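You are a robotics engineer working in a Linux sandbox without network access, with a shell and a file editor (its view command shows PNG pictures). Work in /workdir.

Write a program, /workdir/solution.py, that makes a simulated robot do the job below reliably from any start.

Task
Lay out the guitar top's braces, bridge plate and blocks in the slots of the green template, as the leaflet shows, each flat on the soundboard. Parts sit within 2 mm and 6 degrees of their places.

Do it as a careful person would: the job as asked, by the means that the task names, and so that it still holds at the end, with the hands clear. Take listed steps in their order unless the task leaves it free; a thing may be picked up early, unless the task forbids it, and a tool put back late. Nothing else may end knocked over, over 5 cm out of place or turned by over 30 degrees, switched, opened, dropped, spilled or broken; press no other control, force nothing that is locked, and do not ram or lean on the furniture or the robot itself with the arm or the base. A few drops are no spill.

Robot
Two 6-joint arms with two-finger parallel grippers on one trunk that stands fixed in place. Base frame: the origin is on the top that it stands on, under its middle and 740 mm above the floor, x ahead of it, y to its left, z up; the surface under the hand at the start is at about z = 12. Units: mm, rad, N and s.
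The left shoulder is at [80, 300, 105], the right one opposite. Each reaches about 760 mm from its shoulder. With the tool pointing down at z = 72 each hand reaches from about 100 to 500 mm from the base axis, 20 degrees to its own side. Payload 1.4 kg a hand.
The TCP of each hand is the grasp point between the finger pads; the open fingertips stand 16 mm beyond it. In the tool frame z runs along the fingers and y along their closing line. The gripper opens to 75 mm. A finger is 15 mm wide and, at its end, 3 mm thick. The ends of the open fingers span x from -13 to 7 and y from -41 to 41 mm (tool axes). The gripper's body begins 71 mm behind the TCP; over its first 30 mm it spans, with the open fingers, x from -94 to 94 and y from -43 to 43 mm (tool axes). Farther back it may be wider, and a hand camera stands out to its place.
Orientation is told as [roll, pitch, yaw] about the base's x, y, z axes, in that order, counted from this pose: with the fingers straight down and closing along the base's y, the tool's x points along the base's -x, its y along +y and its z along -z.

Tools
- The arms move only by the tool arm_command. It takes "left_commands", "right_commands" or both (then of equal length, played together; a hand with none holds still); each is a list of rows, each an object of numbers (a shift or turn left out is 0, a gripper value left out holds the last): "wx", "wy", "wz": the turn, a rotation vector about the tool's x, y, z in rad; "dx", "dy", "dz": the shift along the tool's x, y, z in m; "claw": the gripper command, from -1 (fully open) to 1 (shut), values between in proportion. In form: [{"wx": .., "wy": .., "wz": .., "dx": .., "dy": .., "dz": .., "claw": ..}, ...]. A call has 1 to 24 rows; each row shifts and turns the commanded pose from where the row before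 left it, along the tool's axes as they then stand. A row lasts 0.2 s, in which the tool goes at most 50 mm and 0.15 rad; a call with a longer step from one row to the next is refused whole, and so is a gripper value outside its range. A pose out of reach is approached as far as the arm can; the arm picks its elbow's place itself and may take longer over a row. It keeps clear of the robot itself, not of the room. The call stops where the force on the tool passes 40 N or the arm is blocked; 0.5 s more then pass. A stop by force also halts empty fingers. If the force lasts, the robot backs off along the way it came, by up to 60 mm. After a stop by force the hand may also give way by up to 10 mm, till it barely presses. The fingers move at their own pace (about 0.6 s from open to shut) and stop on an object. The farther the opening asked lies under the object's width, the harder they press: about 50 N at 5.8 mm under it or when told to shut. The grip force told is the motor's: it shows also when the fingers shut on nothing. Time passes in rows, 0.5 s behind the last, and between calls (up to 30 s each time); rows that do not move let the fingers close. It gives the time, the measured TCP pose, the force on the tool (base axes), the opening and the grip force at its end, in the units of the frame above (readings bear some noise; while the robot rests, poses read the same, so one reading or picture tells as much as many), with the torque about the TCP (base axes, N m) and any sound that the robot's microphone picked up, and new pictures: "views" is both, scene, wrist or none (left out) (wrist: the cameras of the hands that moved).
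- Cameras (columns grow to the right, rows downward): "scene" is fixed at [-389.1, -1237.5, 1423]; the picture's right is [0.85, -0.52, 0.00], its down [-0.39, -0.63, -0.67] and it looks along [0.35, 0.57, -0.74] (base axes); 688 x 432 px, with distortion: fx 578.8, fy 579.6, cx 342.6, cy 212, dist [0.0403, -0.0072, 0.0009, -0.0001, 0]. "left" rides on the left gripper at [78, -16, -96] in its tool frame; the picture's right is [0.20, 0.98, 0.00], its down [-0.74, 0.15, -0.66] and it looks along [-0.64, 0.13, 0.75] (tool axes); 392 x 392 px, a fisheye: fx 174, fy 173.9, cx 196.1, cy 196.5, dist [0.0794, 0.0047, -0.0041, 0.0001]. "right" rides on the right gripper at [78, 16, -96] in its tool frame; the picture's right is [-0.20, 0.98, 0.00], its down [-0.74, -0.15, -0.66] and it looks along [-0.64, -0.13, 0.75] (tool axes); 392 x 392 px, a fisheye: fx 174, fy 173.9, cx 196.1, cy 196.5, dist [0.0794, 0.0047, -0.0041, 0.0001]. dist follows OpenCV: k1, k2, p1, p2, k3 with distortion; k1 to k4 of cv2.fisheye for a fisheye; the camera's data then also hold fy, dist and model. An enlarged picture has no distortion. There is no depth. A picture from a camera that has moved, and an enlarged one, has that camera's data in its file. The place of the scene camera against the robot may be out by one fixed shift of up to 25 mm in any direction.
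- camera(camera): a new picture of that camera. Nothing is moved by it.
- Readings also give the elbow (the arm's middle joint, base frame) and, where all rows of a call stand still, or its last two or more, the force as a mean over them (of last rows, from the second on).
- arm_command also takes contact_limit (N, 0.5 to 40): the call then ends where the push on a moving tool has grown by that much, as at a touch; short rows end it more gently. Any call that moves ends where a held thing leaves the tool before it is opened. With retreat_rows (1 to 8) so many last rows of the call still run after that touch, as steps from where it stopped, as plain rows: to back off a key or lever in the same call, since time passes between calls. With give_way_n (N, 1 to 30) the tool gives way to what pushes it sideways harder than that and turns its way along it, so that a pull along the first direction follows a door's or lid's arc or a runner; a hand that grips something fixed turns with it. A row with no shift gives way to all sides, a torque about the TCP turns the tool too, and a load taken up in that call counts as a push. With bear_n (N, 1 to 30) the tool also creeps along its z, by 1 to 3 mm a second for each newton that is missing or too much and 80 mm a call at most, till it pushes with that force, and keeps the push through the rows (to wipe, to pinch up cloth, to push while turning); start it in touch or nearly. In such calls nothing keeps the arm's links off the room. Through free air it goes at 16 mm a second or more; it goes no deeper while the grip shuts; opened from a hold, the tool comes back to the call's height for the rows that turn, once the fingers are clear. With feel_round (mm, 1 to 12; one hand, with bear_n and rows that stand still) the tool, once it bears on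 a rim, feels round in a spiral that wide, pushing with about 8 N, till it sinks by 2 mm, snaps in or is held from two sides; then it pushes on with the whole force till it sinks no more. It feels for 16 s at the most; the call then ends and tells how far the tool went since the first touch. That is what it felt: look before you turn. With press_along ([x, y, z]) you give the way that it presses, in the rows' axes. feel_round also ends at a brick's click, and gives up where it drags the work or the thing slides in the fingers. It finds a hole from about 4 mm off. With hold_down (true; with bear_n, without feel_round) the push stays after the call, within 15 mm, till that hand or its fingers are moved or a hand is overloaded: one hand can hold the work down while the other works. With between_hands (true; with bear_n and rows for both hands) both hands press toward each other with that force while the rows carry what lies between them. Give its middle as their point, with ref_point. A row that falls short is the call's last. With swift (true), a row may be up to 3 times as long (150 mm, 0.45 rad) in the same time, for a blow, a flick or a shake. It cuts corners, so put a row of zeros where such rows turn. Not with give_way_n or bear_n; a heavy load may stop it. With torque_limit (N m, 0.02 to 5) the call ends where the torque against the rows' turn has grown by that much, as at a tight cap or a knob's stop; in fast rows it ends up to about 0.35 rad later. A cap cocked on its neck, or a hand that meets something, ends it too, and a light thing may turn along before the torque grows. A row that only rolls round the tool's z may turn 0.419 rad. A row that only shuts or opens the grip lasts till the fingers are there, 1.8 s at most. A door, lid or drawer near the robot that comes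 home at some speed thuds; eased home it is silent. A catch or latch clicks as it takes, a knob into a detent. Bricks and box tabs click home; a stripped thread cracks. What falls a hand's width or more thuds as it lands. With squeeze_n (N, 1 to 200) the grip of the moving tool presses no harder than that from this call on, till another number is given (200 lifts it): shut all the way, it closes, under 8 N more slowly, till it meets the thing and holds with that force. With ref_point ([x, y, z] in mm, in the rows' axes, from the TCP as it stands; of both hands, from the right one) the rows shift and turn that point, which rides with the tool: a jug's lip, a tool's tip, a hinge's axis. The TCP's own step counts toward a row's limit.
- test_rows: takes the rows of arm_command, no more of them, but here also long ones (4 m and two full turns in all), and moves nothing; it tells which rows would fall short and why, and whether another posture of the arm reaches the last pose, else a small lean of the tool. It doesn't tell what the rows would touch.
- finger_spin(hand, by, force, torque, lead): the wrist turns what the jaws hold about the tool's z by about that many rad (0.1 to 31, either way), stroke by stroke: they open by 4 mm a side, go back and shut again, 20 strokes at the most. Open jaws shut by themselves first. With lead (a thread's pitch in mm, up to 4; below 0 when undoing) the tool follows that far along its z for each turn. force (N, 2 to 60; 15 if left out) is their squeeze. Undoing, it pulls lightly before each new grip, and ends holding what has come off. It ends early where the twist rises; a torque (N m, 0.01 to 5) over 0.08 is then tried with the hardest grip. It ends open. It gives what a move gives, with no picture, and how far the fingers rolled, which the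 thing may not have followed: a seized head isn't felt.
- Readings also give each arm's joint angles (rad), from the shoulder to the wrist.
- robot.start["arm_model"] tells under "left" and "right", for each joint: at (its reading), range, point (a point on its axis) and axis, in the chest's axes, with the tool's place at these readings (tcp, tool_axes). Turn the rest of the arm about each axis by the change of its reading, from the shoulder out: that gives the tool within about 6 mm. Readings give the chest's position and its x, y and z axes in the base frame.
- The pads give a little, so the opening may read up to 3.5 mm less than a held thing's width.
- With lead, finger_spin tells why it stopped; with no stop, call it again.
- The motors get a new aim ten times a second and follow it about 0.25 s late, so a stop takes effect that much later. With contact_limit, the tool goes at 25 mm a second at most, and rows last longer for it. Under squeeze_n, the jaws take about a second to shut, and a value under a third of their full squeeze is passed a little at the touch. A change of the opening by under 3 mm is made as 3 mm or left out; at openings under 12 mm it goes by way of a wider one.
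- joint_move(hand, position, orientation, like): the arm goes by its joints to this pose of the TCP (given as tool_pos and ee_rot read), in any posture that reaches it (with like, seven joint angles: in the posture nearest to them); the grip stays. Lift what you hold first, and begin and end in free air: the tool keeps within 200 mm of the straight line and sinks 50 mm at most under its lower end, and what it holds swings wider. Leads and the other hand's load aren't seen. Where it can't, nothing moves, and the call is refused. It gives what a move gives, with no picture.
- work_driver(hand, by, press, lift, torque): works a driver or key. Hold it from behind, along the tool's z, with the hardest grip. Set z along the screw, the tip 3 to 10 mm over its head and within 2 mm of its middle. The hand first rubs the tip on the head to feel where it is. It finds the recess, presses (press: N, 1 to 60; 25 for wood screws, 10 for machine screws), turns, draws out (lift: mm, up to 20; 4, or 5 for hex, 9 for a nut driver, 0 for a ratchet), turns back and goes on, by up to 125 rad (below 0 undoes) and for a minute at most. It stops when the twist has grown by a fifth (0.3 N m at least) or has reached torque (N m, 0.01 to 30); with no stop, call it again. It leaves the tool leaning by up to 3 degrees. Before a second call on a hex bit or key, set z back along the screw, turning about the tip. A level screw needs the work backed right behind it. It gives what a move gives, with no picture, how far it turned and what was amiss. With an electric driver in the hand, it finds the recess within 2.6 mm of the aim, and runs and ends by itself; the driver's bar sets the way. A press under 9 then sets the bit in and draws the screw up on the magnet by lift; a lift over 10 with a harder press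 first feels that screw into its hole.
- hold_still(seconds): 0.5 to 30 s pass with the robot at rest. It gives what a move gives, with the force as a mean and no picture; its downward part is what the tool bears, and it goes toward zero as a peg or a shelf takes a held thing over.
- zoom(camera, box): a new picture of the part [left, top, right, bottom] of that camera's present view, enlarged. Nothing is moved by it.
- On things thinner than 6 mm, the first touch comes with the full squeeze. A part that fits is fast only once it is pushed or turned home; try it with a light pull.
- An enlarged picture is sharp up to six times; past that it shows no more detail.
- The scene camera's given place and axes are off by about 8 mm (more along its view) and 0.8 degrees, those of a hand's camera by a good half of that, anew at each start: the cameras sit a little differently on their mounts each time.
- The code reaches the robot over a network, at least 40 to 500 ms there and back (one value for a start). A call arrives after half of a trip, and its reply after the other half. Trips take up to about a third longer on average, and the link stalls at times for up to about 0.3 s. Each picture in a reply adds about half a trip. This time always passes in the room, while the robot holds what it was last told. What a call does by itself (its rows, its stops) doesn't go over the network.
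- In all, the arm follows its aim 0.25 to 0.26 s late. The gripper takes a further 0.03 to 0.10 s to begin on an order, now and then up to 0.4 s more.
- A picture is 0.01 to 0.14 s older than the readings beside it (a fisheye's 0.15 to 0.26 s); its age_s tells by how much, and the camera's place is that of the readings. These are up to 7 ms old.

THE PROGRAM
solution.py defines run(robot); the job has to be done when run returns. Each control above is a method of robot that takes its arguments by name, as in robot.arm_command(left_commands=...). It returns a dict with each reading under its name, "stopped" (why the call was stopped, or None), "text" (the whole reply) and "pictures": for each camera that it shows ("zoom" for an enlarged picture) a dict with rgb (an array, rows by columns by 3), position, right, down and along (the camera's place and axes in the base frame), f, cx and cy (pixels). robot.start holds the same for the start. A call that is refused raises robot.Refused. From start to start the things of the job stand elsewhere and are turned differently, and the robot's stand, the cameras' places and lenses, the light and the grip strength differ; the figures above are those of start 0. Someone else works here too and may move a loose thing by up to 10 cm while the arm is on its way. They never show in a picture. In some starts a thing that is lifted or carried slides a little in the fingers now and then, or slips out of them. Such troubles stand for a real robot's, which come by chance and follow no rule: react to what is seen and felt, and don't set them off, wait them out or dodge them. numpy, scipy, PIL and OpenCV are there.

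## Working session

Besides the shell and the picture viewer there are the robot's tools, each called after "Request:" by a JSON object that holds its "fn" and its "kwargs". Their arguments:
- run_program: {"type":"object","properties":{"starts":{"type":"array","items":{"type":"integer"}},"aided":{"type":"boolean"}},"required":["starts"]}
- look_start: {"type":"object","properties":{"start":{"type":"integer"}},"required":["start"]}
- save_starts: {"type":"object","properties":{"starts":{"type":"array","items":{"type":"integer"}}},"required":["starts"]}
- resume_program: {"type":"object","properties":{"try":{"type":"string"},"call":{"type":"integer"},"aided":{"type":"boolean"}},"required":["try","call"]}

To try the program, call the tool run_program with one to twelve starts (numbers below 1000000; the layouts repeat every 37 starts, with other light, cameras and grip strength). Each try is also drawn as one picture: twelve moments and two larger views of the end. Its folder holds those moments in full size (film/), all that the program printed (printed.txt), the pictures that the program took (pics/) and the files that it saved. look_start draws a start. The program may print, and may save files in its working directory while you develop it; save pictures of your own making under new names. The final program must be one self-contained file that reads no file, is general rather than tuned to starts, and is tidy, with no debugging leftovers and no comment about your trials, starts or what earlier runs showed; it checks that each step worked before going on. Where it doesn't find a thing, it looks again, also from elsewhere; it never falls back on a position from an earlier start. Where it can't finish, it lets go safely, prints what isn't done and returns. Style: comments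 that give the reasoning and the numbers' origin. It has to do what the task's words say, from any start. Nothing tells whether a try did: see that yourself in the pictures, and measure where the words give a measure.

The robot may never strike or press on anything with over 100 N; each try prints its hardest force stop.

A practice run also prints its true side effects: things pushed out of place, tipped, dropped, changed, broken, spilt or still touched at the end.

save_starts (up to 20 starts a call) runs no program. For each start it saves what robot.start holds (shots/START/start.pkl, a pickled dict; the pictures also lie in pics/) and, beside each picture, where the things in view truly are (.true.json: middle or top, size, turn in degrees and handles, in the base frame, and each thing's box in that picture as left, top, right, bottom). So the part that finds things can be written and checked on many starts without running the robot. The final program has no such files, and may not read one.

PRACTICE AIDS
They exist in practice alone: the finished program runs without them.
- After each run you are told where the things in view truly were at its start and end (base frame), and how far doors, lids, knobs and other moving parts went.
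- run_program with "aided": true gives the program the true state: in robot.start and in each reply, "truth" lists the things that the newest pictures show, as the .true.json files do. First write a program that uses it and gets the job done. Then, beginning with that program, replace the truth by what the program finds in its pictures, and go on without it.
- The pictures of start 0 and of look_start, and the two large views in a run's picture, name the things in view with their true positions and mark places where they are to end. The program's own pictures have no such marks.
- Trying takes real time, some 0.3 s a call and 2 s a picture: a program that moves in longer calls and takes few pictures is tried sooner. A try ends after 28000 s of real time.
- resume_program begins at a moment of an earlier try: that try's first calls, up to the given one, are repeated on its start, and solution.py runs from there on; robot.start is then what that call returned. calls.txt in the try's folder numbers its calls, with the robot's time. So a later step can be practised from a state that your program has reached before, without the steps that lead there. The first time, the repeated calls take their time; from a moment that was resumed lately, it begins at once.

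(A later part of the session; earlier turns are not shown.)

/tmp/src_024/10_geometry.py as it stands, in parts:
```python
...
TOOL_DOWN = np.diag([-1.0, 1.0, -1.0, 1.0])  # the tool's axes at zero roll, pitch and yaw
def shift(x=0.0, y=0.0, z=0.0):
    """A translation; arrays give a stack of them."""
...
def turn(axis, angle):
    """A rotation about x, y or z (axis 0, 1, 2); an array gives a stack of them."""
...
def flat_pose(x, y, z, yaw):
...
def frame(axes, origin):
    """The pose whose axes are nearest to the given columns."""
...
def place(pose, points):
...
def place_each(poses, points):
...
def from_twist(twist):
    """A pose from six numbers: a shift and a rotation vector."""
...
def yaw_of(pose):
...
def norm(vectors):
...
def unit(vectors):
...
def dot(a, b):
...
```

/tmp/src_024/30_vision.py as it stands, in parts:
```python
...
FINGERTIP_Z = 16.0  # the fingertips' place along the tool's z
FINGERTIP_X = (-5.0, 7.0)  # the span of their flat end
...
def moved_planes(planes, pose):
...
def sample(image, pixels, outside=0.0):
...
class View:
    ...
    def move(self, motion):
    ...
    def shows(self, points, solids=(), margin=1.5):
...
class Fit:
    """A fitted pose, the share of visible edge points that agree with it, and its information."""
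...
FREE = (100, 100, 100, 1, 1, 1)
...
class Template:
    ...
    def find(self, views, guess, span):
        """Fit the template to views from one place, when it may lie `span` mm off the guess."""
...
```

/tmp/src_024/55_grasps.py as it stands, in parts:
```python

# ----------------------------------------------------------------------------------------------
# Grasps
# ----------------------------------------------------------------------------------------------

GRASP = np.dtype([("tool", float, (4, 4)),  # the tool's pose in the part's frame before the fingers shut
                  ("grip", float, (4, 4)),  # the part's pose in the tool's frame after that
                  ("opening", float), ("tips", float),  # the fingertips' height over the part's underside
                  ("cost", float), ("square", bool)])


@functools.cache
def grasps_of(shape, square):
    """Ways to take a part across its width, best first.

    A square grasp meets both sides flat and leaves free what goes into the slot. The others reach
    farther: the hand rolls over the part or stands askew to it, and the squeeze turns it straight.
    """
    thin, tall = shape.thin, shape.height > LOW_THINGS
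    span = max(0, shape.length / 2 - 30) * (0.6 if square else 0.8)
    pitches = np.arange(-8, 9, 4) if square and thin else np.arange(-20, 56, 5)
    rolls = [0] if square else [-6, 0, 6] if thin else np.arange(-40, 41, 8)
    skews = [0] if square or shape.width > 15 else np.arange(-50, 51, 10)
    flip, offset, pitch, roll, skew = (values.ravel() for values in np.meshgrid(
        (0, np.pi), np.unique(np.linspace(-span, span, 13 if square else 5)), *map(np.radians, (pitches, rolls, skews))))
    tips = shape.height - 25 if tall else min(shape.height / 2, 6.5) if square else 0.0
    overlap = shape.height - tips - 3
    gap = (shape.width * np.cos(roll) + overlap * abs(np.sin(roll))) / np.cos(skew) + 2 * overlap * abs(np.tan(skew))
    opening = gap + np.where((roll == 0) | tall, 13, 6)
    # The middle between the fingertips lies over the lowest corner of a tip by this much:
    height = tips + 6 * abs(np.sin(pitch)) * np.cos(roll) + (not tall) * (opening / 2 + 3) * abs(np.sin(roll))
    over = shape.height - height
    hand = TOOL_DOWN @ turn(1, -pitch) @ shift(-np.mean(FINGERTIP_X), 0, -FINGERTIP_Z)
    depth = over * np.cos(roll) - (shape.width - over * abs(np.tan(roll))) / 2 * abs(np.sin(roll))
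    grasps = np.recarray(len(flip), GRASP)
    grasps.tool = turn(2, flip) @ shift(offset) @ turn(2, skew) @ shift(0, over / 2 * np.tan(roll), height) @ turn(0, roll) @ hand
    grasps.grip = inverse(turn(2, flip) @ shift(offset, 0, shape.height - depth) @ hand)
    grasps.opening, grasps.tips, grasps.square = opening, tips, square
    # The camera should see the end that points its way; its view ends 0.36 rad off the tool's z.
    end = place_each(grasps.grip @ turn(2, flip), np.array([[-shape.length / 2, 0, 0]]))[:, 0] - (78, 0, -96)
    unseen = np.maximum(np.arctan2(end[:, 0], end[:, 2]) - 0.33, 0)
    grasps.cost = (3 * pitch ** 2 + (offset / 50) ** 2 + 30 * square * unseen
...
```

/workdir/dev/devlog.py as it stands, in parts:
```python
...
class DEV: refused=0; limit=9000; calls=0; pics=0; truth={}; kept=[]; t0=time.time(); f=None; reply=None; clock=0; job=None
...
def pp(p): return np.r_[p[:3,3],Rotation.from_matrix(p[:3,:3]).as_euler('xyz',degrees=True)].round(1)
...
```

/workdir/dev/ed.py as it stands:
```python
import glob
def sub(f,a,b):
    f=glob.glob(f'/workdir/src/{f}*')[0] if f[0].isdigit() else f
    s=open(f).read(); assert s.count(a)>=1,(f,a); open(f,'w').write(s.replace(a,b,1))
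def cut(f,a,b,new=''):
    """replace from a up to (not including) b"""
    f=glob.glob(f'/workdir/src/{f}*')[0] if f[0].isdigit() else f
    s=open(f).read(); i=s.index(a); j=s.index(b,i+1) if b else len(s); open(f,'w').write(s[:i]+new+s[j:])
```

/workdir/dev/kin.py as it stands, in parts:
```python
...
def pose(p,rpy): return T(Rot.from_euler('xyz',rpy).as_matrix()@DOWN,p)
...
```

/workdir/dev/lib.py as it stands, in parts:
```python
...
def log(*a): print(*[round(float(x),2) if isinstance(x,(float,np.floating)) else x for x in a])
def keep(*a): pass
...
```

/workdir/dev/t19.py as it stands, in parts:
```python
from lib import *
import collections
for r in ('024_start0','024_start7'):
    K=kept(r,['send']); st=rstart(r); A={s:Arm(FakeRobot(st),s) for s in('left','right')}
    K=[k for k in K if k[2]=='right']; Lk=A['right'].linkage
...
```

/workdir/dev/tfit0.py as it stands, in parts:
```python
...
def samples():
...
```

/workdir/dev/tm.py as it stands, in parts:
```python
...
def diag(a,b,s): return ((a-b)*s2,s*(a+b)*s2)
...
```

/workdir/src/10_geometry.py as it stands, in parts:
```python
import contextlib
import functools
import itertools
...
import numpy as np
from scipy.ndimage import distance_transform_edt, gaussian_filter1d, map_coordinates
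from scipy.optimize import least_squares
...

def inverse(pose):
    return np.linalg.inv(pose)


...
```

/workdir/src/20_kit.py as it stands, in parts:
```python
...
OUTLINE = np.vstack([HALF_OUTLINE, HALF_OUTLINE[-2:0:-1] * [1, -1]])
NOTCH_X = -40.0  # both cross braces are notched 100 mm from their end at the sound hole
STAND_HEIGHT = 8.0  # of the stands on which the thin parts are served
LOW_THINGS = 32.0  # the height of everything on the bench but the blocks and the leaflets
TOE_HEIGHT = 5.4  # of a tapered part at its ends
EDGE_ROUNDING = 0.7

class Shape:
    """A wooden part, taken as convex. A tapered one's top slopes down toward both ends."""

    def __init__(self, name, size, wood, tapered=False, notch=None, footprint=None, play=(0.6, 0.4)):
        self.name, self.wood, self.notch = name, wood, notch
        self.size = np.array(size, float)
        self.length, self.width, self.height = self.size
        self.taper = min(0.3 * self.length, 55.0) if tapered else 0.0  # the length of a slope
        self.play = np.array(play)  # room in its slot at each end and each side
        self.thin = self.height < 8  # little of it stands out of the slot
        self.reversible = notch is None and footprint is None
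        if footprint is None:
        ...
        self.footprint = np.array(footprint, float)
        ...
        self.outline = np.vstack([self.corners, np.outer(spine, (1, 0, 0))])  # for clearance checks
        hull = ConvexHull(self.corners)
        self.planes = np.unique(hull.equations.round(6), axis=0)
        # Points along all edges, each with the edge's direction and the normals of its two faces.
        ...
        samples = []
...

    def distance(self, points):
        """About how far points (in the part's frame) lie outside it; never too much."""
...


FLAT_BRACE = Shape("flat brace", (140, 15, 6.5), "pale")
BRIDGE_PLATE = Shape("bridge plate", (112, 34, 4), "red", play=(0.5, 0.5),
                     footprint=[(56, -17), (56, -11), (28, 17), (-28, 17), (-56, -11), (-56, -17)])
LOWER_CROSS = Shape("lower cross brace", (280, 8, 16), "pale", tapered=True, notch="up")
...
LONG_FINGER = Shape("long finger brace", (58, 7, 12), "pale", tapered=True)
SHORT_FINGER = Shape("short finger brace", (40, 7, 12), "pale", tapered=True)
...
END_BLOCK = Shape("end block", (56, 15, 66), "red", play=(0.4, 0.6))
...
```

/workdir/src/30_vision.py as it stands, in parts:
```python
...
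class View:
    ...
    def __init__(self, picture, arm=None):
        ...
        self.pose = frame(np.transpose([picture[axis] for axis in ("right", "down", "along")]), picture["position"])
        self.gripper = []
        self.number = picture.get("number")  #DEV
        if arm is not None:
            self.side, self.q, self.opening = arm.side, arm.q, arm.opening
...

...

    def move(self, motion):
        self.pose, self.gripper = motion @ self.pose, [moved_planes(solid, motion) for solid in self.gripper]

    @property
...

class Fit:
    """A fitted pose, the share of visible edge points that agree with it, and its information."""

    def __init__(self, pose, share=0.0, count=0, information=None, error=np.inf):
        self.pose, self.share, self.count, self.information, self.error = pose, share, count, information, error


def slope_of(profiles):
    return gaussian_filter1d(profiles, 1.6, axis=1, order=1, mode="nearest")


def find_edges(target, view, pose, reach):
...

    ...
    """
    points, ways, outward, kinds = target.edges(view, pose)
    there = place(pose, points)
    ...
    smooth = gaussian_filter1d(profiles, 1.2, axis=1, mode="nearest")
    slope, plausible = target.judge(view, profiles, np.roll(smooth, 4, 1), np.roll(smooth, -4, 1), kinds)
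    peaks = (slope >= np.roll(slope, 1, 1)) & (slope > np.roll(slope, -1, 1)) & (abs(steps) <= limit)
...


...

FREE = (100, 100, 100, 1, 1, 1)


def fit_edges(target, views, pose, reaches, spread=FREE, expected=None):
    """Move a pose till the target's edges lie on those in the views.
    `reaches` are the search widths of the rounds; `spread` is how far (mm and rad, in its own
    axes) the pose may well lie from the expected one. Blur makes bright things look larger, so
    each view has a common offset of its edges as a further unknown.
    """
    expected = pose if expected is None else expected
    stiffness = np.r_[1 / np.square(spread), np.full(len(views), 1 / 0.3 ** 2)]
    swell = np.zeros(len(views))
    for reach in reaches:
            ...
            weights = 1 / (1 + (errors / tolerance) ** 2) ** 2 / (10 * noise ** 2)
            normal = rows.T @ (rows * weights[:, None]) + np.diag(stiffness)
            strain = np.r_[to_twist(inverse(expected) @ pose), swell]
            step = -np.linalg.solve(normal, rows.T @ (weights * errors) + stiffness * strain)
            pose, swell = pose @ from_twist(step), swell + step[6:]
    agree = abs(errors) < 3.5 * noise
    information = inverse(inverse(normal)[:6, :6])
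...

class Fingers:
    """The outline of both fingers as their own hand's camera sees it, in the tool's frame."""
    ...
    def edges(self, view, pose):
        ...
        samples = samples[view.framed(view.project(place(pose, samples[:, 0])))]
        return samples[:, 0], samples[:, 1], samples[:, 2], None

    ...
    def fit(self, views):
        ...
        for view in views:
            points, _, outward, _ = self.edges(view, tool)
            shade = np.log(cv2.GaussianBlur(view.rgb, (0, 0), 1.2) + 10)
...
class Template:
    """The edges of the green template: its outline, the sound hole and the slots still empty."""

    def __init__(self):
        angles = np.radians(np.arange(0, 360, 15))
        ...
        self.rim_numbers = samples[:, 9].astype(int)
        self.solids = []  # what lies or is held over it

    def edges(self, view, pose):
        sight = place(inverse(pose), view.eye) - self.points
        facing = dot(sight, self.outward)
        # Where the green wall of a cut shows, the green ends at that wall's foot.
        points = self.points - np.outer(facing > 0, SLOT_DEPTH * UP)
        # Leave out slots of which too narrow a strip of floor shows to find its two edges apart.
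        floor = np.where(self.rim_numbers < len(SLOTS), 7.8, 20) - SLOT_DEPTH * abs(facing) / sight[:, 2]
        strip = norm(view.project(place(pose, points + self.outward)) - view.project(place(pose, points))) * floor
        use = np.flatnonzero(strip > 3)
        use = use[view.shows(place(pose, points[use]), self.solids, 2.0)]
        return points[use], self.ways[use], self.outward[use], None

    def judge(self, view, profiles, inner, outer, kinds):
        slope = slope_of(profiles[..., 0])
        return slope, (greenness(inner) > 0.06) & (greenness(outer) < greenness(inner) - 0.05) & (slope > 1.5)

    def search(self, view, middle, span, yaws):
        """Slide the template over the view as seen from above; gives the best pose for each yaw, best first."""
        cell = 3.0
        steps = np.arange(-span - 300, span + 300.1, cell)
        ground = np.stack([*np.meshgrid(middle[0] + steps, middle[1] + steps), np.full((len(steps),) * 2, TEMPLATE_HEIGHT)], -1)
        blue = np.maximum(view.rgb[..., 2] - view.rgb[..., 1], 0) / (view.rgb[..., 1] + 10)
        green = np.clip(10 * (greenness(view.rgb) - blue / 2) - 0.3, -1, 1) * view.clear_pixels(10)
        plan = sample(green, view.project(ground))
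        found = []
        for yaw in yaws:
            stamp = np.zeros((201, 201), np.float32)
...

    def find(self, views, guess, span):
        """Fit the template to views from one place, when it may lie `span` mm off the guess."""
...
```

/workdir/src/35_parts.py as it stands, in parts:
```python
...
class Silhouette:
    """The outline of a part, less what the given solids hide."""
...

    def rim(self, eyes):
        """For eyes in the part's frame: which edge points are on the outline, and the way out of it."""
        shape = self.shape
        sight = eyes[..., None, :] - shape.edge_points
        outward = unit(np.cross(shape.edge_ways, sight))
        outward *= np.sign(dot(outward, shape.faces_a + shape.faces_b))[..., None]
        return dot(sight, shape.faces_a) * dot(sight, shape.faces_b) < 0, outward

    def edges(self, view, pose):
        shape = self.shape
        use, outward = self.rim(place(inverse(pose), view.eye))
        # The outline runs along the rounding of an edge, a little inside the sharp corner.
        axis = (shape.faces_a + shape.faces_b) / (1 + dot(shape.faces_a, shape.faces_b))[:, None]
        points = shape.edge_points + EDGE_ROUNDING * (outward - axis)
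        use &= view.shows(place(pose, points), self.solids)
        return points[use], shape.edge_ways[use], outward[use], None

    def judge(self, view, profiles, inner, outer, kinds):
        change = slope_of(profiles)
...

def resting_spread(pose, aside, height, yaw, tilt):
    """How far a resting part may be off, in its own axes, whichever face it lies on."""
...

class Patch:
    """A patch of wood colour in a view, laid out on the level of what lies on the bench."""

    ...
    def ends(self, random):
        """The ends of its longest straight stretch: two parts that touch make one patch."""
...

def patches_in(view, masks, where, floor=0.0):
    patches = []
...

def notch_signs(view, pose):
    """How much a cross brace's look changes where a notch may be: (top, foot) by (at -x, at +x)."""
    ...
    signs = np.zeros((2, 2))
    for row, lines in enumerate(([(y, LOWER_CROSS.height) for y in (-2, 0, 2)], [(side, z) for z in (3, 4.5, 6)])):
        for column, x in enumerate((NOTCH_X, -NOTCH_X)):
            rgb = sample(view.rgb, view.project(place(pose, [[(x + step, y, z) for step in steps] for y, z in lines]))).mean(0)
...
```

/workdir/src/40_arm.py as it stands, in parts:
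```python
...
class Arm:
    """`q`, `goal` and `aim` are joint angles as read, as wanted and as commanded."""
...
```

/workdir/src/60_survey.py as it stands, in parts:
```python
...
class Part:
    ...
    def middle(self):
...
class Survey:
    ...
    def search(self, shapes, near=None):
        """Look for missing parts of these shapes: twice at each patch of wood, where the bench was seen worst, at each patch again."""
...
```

View /workdir/view/a.png

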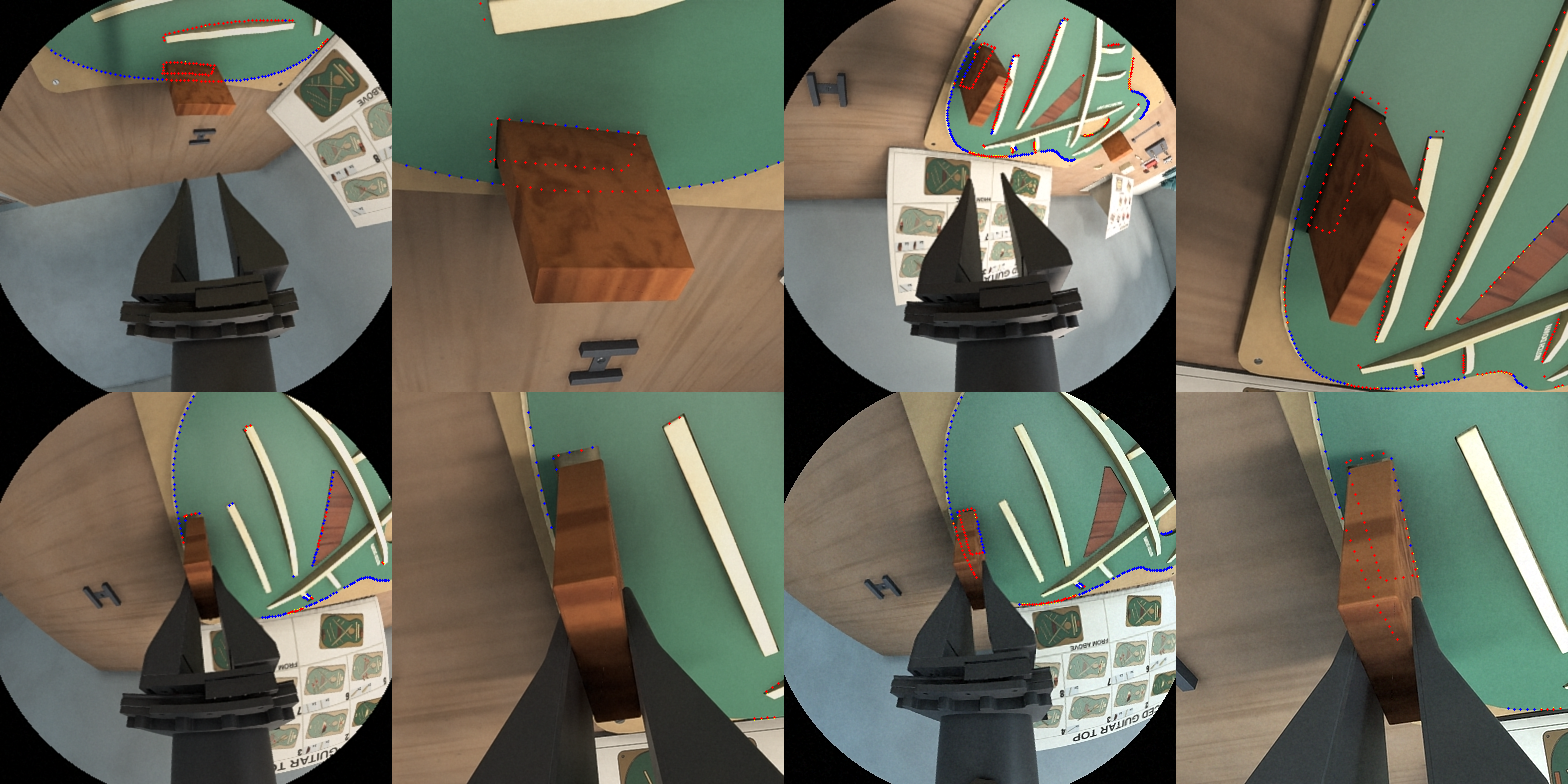

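```bash
cd /workdir; cp -r src dev/src_028; PYTHONPATH=dev python - <<'E'
from ed import *
# ---- geometry
sub('10','import contextlib\n','import collections\nimport contextlib\n')
sub('10','from scipy.ndimage','from scipy.linalg import block_diag\nfrom scipy.ndimage')
sub('10','''def inverse(pose):''','''def aligning(a, b):
    """The least rotation that takes one direction to another."""
    axis = np.cross(a, b)
    return from_twist(np.r_[0, 0, 0, unit(axis) * np.arctan2(norm(axis), np.dot(a, b))])


def inverse(pose):''')
# ---- kit
sub('20','''class Shape:
''','''class Stance:
    """A way for a part to lie on a level floor, and the side across which it is then gripped.

    Its frame lies on the floor under the part's middle, with y along the closing line.
    """

    def __init__(self, shape, rotation):
        self.shape = shape
        self.length, self.width, self.height = (abs(rotation[:3, :3]) @ shape.size).round(3)
        self.pose = shift(z=self.height / 2) @ rotation @ shift(*-shape.middle)  # of the part
        self.across, self.up = rotation[1:3, :3].round()  # in the part's axes
        self.upright = self.up[2] == 1

    def spread(self, *values):
        """Shifts along and turns about this frame's axes, told in those of the part."""
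        return (np.reshape(values, (2, 3)) @ abs(self.pose[:3, :3])).ravel()


class Shape:
''')
sub('20','''        hull = ConvexHull(self.corners)
''','''        faces = [*turn(0, np.radians([0, 90, 180, 270])), *turn(1, np.radians([90, 270]))]
        stances = (Stance(self, turn(2, yaw) @ face) for face in faces for yaw in (0, np.pi / 2))
        self.stances = [stance for stance in stances if max(stance.width, stance.height) < 68]  # the gripper opens to 75
        hull = ConvexHull(self.corners)
''')
sub('20','''    def distance(self, points):''','''    def stances_at(self, pose):
        """The stances on the face that is most nearly down in a pose."""
        nearest = max(self.stances, key=lambda stance: stance.up @ pose[2, :3])
        return [stance for stance in self.stances if stance.up @ nearest.up == 1]

    def right_way_up(self, pose):
        """Parts without a taper are the same upside down."""
        return pose @ shift(z=self.height) @ turn(1, np.pi) if pose[2, 2] < 0 and not self.taper else pose

    def distance(self, points):''')
# ---- vision
sub('30','''        self.gripper = []
''','''        self.gripper = []
        self.correction = None  # the motion that has put the template in its known place, if one has
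''')
sub('30','''    def move(self, motion):
        self.pose, self.gripper = motion @ self.pose, [moved_planes(solid, motion) for solid in self.gripper]
''','''    def correct(self, motion):
        if motion is not None:
            self.pose, self.gripper = motion @ self.pose, [moved_planes(solid, motion) for solid in self.gripper]
            self.correction = motion
''')
cut('30','class Fit:','def slope_of','''class Fit:
    """A fitted pose with its information and mean error, the visible edge points and which of them agree."""

    def __init__(self, pose, points=np.zeros((0, 3)), agree=np.zeros(0, bool), information=None, error=np.inf):
        self.pose, self.points, self.agree, self.information, self.error = pose, points, agree, information, error
        self.count = agree.sum()
        self.share = self.count / max(len(agree), 1)


''')
sub('30','''FREE = (100, 100, 100, 1, 1, 1)


def fit_edges(target, views, pose, reaches, spread=FREE, expected=None):''','''def fit_edges(target, views, pose, reaches, spread, expected=None):''')
sub('30','''    axes) the pose may well lie from the expected one. Blur makes bright things look larger, so
    each view has a common offset of its edges as a further unknown.''','''    axes) the pose may well lie from the expected one, or the covariance of that. Blur makes bright
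    things look larger, so each view has a common offset of its edges as a further unknown.''')
sub('30','''    stiffness = np.r_[1 / np.square(spread), np.full(len(views), 1 / 0.3 ** 2)]
''','''    covariance = spread if np.ndim(spread) == 2 else np.diag(np.square(spread))
    stiffness = block_diag(inverse(covariance), np.eye(len(views)) / 0.3 ** 2)
''')
sub('30','+ np.diag(stiffness)','+ stiffness')
sub('30','+ stiffness * strain','+ stiffness @ strain')
cut('30','    agree = abs(errors) < 3.5 * noise','class Fingers','''    return Fit(pose, np.vstack([entry[0] for entry in found]), abs(errors) < 3.5 * noise,
               inverse(inverse(normal)[:6, :6]), np.minimum(abs(errors) / noise, 5).mean())


''')
sub('30','points, ways, outward, kinds = target.edges','points, ways, outward = target.edges')
sub('30','target.judge(view, profiles, np.roll(smooth, 4, 1), np.roll(smooth, -4, 1), kinds)','target.judge(profiles, np.roll(smooth, 4, 1), np.roll(smooth, -4, 1))')
sub('30','samples[:, 1], samples[:, 2], None','samples[:, 1], samples[:, 2]')
sub('30','def judge(self, view, profiles, inner, outer, kinds)','def judge(self, profiles, inner, outer)')
sub('30','def judge(self, view, profiles, inner, outer, kinds)','def judge(self, profiles, inner, outer)')
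sub('30','points, _, outward, _ = self.edges','points, _, outward = self.edges')
sub('35','def judge(self, view, profiles, inner, outer, kinds)','def judge(self, profiles, inner, outer)')
sub('35','outward[use], None','outward[use]')
sub('30','''    """The edges of the green template: its outline, the sound hole and the slots still empty."""

''','''    """The borders of the template's green: its outline, the sound hole, the empty slots and the seated parts."""

    PLAN_CORNER = np.array([-250, -250])  # of the plans below, which have a cell for each mm

''')
sub('30','''        self.solids = []  # what lies or is held over it

    def edges(self, view, pose):
''','''        self.solids = []  # what lies or is held over it
        self.seated = []  # parts
        plan = cv2.fillPoly(np.zeros((500, 500), np.uint8), [(OUTLINE - self.PLAN_CORNER).round().astype(np.int32)], 1)
        self.beyond_outline = distance_transform_edt(1 - plan).astype(np.float32)
        for rim in self.rims[:-1]:
            cv2.fillPoly(plan, [(rim - self.PLAN_CORNER).round().astype(np.int32)], 0)
        self.within_green = distance_transform_edt(plan).astype(np.float32)

    def look_up(self, plan, points, outside=0.0):
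        return sample(plan, points[..., :2] - self.PLAN_CORNER, outside)

    def edges(self, view, pose):
        return [np.vstack(entries) for entries in zip(self.cut_edges(view, pose), *self.part_edges(view, pose))]

    def part_edges(self, view, pose):
        """The outlines of the seated parts, where green shows behind them."""
        eye = place(inverse(pose), view.eye)
        for part in self.seated:
            points, ways, outward = part.shape.contour(place(inverse(part.seat), eye))
            points, ways, outward = place(part.seat, points), ways @ part.seat[:3, :3].T, outward @ part.seat[:3, :3].T
            sight = points + 2.5 * outward - eye
            behind = eye - sight * eye[2] / np.minimum(sight[:, 2:], -1)
            use = (points[:, 2] > 0.5) & (self.look_up(self.within_green, behind) > 1.5)
            use[use] = view.shows(place(pose, behind[use]), self.solids, 1.0)
            yield points[use], ways[use], -outward[use]

    def cut_edges(self, view, pose):
''')
sub('30','self.ways[use], self.outward[use], None','self.ways[use], self.outward[use]')
cut('30','    def find(self, views, guess, span):',None,'''    def find(self, views, guess, doubt):
        """Fit the template to views from one place, when it may well lie `doubt` mm off the guess."""
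        spread = np.repeat([doubt, doubt / 200], 3)  # the camera's turn, which does it, has a lever of some 200 mm
        fit = fit_edges(self, views, guess, (5, 3, 1.5, 1), spread)
        if fit.share < 0.7:
            yaws = yaw_of(guess) + np.radians(np.arange(-8, 8.1, 2))
            for start in self.search(views[0], guess[:2, 3], 3 * doubt + 15, yaws)[:3]:
                fit = max(fit, fit_edges(self, views, start, (12, 8, 5, 3, 1.5, 1), spread, guess), key=lambda f: f.share)
        return fit
''')
# ---- the contour moves to Shape
sub('20','''    def distance(self, points):''','''    def rim(self, eyes):
        """For eyes in the part's frame: which edge points are on its outline, and the way out of that."""
        sight = eyes[..., None, :] - self.edge_points
        outward = unit(np.cross(self.edge_ways, sight))
        outward *= np.sign(dot(outward, self.faces_a + self.faces_b))[..., None]
        return dot(sight, self.faces_a) * dot(sight, self.faces_b) < 0, outward

    def contour(self, eye):
        """Points of its outline as an eye sees it, each with the way along and the way out."""
        use, outward = self.rim(eye)
        # The outline runs along the rounding of an edge, a little inside the sharp corner.
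        axis = (self.faces_a + self.faces_b) / (1 + dot(self.faces_a, self.faces_b))[:, None]
        return (self.edge_points + EDGE_ROUNDING * (outward - axis))[use], self.edge_ways[use], outward[use]

    def distance(self, points):''')
cut('35','    def rim(self, eyes):','    def judge','''    def edges(self, view, pose):
        points, ways, outward = self.shape.contour(place(inverse(pose), view.eye))
        use = view.shows(place(pose, points), self.solids)
        return points[use], ways[use], outward[use]

''')
sub('35','use, outward = self.rim(','use, outward = self.shape.rim(')
cut('35','def resting_spread','class Patch','')
sub('35','''laid out on the level of what lies on the bench."""''','''laid out on the level of what lies on the floor there."""''')
cut('35','def patches_in','def notch_signs','''def patches_in(view, wood, where, floors):
    """The patches in a mask that are of a size to be a part. `floors` has the floor's height for each pixel."""
    count, labels, stats, _ = cv2.connectedComponentsWithStats(where.astype(np.uint8))
    patches = [Patch(view, wood, np.argwhere(labels == label)[:, ::-1], floors[labels == label].mean())
               for label in range(1, count) if stats[label, cv2.CC_STAT_AREA] >= 8]
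    return [patch for patch in patches if (120 if wood == "pale" else 500) < patch.area < 25000]


def usual_rests(shape):
    """How a part mostly lies: as a rotation, a height over the floor, and a doubt of that height, of roll and of pitch."""
    if shape.thin:
        doubt = (2, 0.4, 0.02) if shape is FLAT_BRACE else (2, 0.005, 0.005)  # the brace may lean on its stand
        return [(np.eye(4), lift, doubt) for lift in (0, STAND_HEIGHT)]
    return [(stance.pose @ shift(*shape.middle), 0, (2, 0.005, 0.005)) for stance in shape.stances
            if stance.up.sum() > 0 and stance is shape.stances_at(stance.pose)[0]]


def odd_rests(shape):
    """The same for a part that has fallen across or against other things."""
    if shape.height > LOW_THINGS:
        return [(rotation, 5, (4, 0.25, 0.25)) for rotation, _, _ in usual_rests(shape) * 3]
    return [(turn(0, roll), 5, (4, 0.25, 10 / shape.length)) for roll in np.radians([0, 0, 30, 60, 90, 90, 120, 150, 180])]


def recognise(view, mask, patch, shapes, solids, random):
    """Which of the shapes may make a patch in an enlarged view: pairs of a shape and its fit, best first."""
    a, b = patch.ends(random)
    shapes = [shape for shape in shapes if shape.wood == patch.wood
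              and (shape.wood == "red" or abs(norm(b - a) - shape.length) < 12 + 0.1 * shape.length + patch.floor)]
    count, found = 300, []
    for rests in (usual_rests, odd_rests):
        for shape in shapes:
            outline = Silhouette(shape, solids)
            for rotation, lift, (sway, roll, pitch) in rests(shape):
                rotation = frame(rotation[:3, :3], (0, 0, 0))
                yaws = np.arctan2(*(b - a)[1::-1]) + np.pi * np.arange(count) + random.normal(0, 4 / shape.length, count)
                if shape.height > LOW_THINGS:
                    yaws = random.uniform(0, np.pi, count)
                heights = random.normal(patch.floor + lift + abs(rotation[2, :3]) @ shape.size / 2, sway, (count, 1))
                middles = view.eye + ((a + b) / 2 - view.eye) * (view.eye[2] - heights) / (view.eye[2] - a[2])
                poses = (flat_pose(*random.normal(middles, (3, 3, 0)).T, yaws) @ turn(1, random.normal(0, pitch, count))
                         @ turn(0, random.normal(0, roll, count)) @ rotation @ shift(*-shape.middle))
                spread = (np.array([(2.5, 2.5, sway), (roll / 2, pitch / 2, 4 / shape.length)]) @ abs(rotation[:3, :3])).ravel()
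                start = outline.search(view, mask, poses, spread, random)
                fit = fit_edges(outline, [view], start, (4, 2, 1.2, 0.8, 0.5), 2 * spread + 0.005)
                if fit.count > 20:
                    found.append((shape, fit))
        found.sort(key=lambda entry: entry[1].error + 0.45 * (1 - abs(entry[1].pose[2, 2])))  # upright is likelier
        if found and found[0][1].share > 0.8:
            break
    log('recognise', patch.wood, patch.middle.round(), round(norm(b - a)), [(s.name, round(float(f.error), 2), round(float(f.share), 2), pp(f.pose)[2:5].tolist()) for s, f in found[:3]])  #DEV
    keep('recognise', view, patch.points, patch.wood, [(s, f.pose) for s, f in found[:1]], mask.astype(np.float16), patch.floor, solids)  #DEV
    return [(shape, fit) for shape, fit in found if fit.share > 0.55]


''')
sub('35','''    for row, lines in enumerate(([(y, LOWER_CROSS.height) for y in (-2, 0, 2)], [(side, z) for z in (3, 4.5, 6)])):
''','''    top = [(y, LOWER_CROSS.height) for y in (-2, 0, 2)] if pose[2, 2] > 0.7 else [(side, z) for z in (10, 11.5, 13)]
    for row, lines in enumerate((top, [(side, z) for z in (3, 4.5, 6)])):
''')
open('/workdir/src/55_grasps.py','w').write('''

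# ----------------------------------------------------------------------------------------------
# Grasps
# ----------------------------------------------------------------------------------------------

GRASP = np.dtype([("tool", float, (4, 4)),  # the tool's pose in the part's frame before the fingers shut
                  ("grip", float, (4, 4)),  # the part's pose in the tool's frame after that
                  ("stance", object), ("opening", float),
                  ("tips", float),  # the fingertips' height over the part's underside
                  ("pitch", float),  # how far the hand leans toward its camera's side
                  ("square", bool),  # whether both pads meet the part flat
                  ("cost", float)])


def best_first(grasps):
    return grasps[np.argsort(grasps["cost"], kind="stable")].view(np.recarray)


@functools.cache
def grasps_of(stance, fine):
    """Ways to take a part that lies in a stance, best first.

    The fine ones are square and leave free what goes into the slot. The others go deeper and reach
    farther: the hand may roll over the part or stand askew to it, and the squeeze turns it straight.
    """
    shape, length, width = stance.shape, stance.length, stance.width
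    corners = place(stance.pose, shape.corners)
    flank = corners[abs(corners[:, 1]) > width / 2 - 0.1]  # the corners of the faces that the pads meet
    top = flank[:, 2].max()
    low, tall = top < 9, top > LOW_THINGS
    span = max(0, length / 2 - 30) * (0.6 if fine else 0.8)
    pitches = np.arange(-8, 9, 4) if fine and shape.thin else np.arange(-20 if fine else -30, 56, 5)
    rolls = [0] if fine else [-6, 0, 6] if width > top else np.arange(-40, 41, 8)
    skews = [0] if fine or width > 16 else np.arange(-50, 51, 10)
    flip, offset, pitch, roll, skew = (values.ravel() for values in np.meshgrid(
        (0, np.pi), np.unique(np.linspace(-span, span, 13 if fine else 5)), *map(np.radians, (pitches, rolls, skews))))
    tips = top - 25 if tall else min(top / 2, 6.5) if fine else 0.0
    overlap = top - tips - 3
    gap = (width * np.cos(roll) + overlap * abs(np.sin(roll))) / np.cos(skew) + 2 * overlap * abs(np.tan(skew))
    opening = np.minimum(gap + np.where((roll == 0) | tall, 13, 6), Arm.FULL_OPENING)
    # The middle between the fingertips lies over the lowest corner of a tip by this much:
    height = tips + 6 * abs(np.sin(pitch)) * np.cos(roll) + (not tall) * (opening / 2 + 3) * abs(np.sin(roll))
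    over = top - height
    lead = 4 * np.tanh(3 * pitch) * (length < 9)  # a very short flank is met with the tip's lower corner
    hand = TOOL_DOWN @ shift(-lead) @ turn(1, -pitch) @ shift(-np.mean(FINGERTIP_X), 0, -FINGERTIP_Z)
    depth = over * np.cos(roll) - (width - over * abs(np.tan(roll))) / 2 * abs(np.sin(roll))
    held = inverse(stance.pose) @ shift(flank[:, 0].mean()) @ turn(2, flip) @ shift(offset)
    grasps = np.recarray(len(flip), GRASP)
    grasps.tool = held @ turn(2, skew) @ shift(0, over / 2 * np.tan(roll), height) @ turn(0, roll) @ hand
    grasps.grip = inverse(held @ shift(z=top - depth) @ hand)
    grasps.stance, grasps.opening, grasps.tips, grasps.pitch = stance, opening, tips, pitch
    grasps.square = (roll == 0) & (skew == 0)
    # The camera should see the end that points its way; its view ends 0.36 rad off the tool's z.
    end = place_each(grasps.grip @ turn(2, flip), np.array([[-length / 2, 0, 0]]))[:, 0] - (78, 0, -96)
    unseen = np.maximum(np.arctan2(end[:, 0], end[:, 2]) - 0.33, 0)
    grasps.cost = (3 * pitch ** 2 + (offset / 50) ** 2 + 30 * fine * unseen + (width > 35)
                   + 150 / np.clip(top - 6, 0.5, 16) * roll ** 2 + length / 15 * skew ** 2)
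    along = offset * np.cos(flip)
    sunk = np.interp(length / 2 - abs(along), (0, shape.taper + 1e-6), (top - TOE_HEIGHT, 0)) * (stance is shape.stances[0])
    usable = (gap < 68) & (depth + 4 * abs(np.sin(pitch)) - sunk > (1.5 if low else 3.5))
    if shape.notch:
        usable &= abs(along - NOTCH_X) > 17
    return best_first(grasps[usable])
''')
E
cd dev; cat > t26.py <<'E'
from lib import *
for sh in (SHORT_FINGER,END_BLOCK,BRIDGE_PLATE,LOWER_CROSS,FLAT_BRACE):
    print(sh.name,len(usual_rests(sh)),[(s.up.astype(int).tolist(),float(s.length),float(s.width),len(grasps_of(s,False))) for s in sh.stances])
g=grasps_of(LONG_FINGER.stances[1],False); g=g[g.square&(abs(g.pitch-np.radians(50))<.01)]
for x in g: print(place(x.tool,[(-5,0,16),(7,0,16),(78,0,-96)]),x.opening)
g=grasps_of(LONG_FINGER.stances[3],False); g=g[g.square&(abs(g.pitch-np.radians(-30))<.01)]
for x in g: print(place(x.tool,[(-5,0,16),(7,0,16),(78,0,-96)]),x.opening)
E
python t26.py
```

```text
short finger brace 3 [([0, 0, 1], 40.0, 7.0, 2372), ([0, 0, 1], 7.0, 40.0, 36), ([0, 1, 0], 40.0, 12.0, 1188), ([0, 1, 0], 12.0, 40.0, 72), ([0, 0, -1], 40.0, 7.0, 2372), ([0, 0, -1], 7.0, 40.0, 108), ([0, -1, 0], 40.0, 12.0, 1188), ([0, -1, 0], 12.0, 40.0, 72), ([-1, 0, 0], 12.0, 7.0, 3780), ([-1, 0, 0], 7.0, 12.0, 3564), ([1, 0, 0], 12.0, 7.0, 3780), ([1, 0, 0], 7.0, 12.0, 3564)]
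end block 3 [([0, 0, 1], 56.0, 15.0, 3276), ([0, 0, 1], 15.0, 56.0, 396), ([0, 1, 0], 56.0, 66.0, 108), ([0, 1, 0], 66.0, 56.0, 540), ([0, 0, -1], 56.0, 15.0, 3276), ([0, 0, -1], 15.0, 56.0, 396), ([0, -1, 0], 56.0, 66.0, 108), ([0, -1, 0], 66.0, 56.0, 540), ([-1, 0, 0], 66.0, 15.0, 16380), ([-1, 0, 0], 15.0, 66.0, 108), ([1, 0, 0], 66.0, 15.0, 16380), ([1, 0, 0], 15.0, 66.0, 108)]
bridge plate 2 [([0, 0, 1], 112.0, 34.0, 180), ([0, 1, 0], 112.0, 4.0, 19620), ([0, 0, -1], 112.0, 34.0, 180), ([0, -1, 0], 112.0, 4.0, 19620)]
lower cross brace 2 [([0, 0, 1], 280.0, 8.0, 11712), ([0, 1, 0], 280.0, 16.0, 4752), ([0, 0, -1], 280.0, 8.0, 12080), ([0, -1, 0], 280.0, 16.0, 4752)]
flat brace 2 [([0, 0, 1], 140.0, 15.0, 5940), ([0, 1, 0], 140.0, 6.5, 15380), ([0, 0, -1], 140.0, 15.0, 5940), ([0, -1, 0], 140.0, 6.5, 15380)]
[[  0.    -7.81   9.19]
 [  0.    -0.1    0.  ]
 [ -0.   131.33  17.6 ]] 71.0
[[   0.      7.81    9.19]
 [   0.      0.1     0.  ]
 [  -0.   -131.33   17.6 ]] 71.0
[[  0.    -3.5    7.9 ]
 [ -0.     2.5   -2.5 ]
 [ -0.   134.99  -7.98]] 71.0
[[  0.    -3.5   -2.5 ]
 [ -0.     2.5    7.9 ]
 [ -0.   134.99  13.38]] 71.0
```

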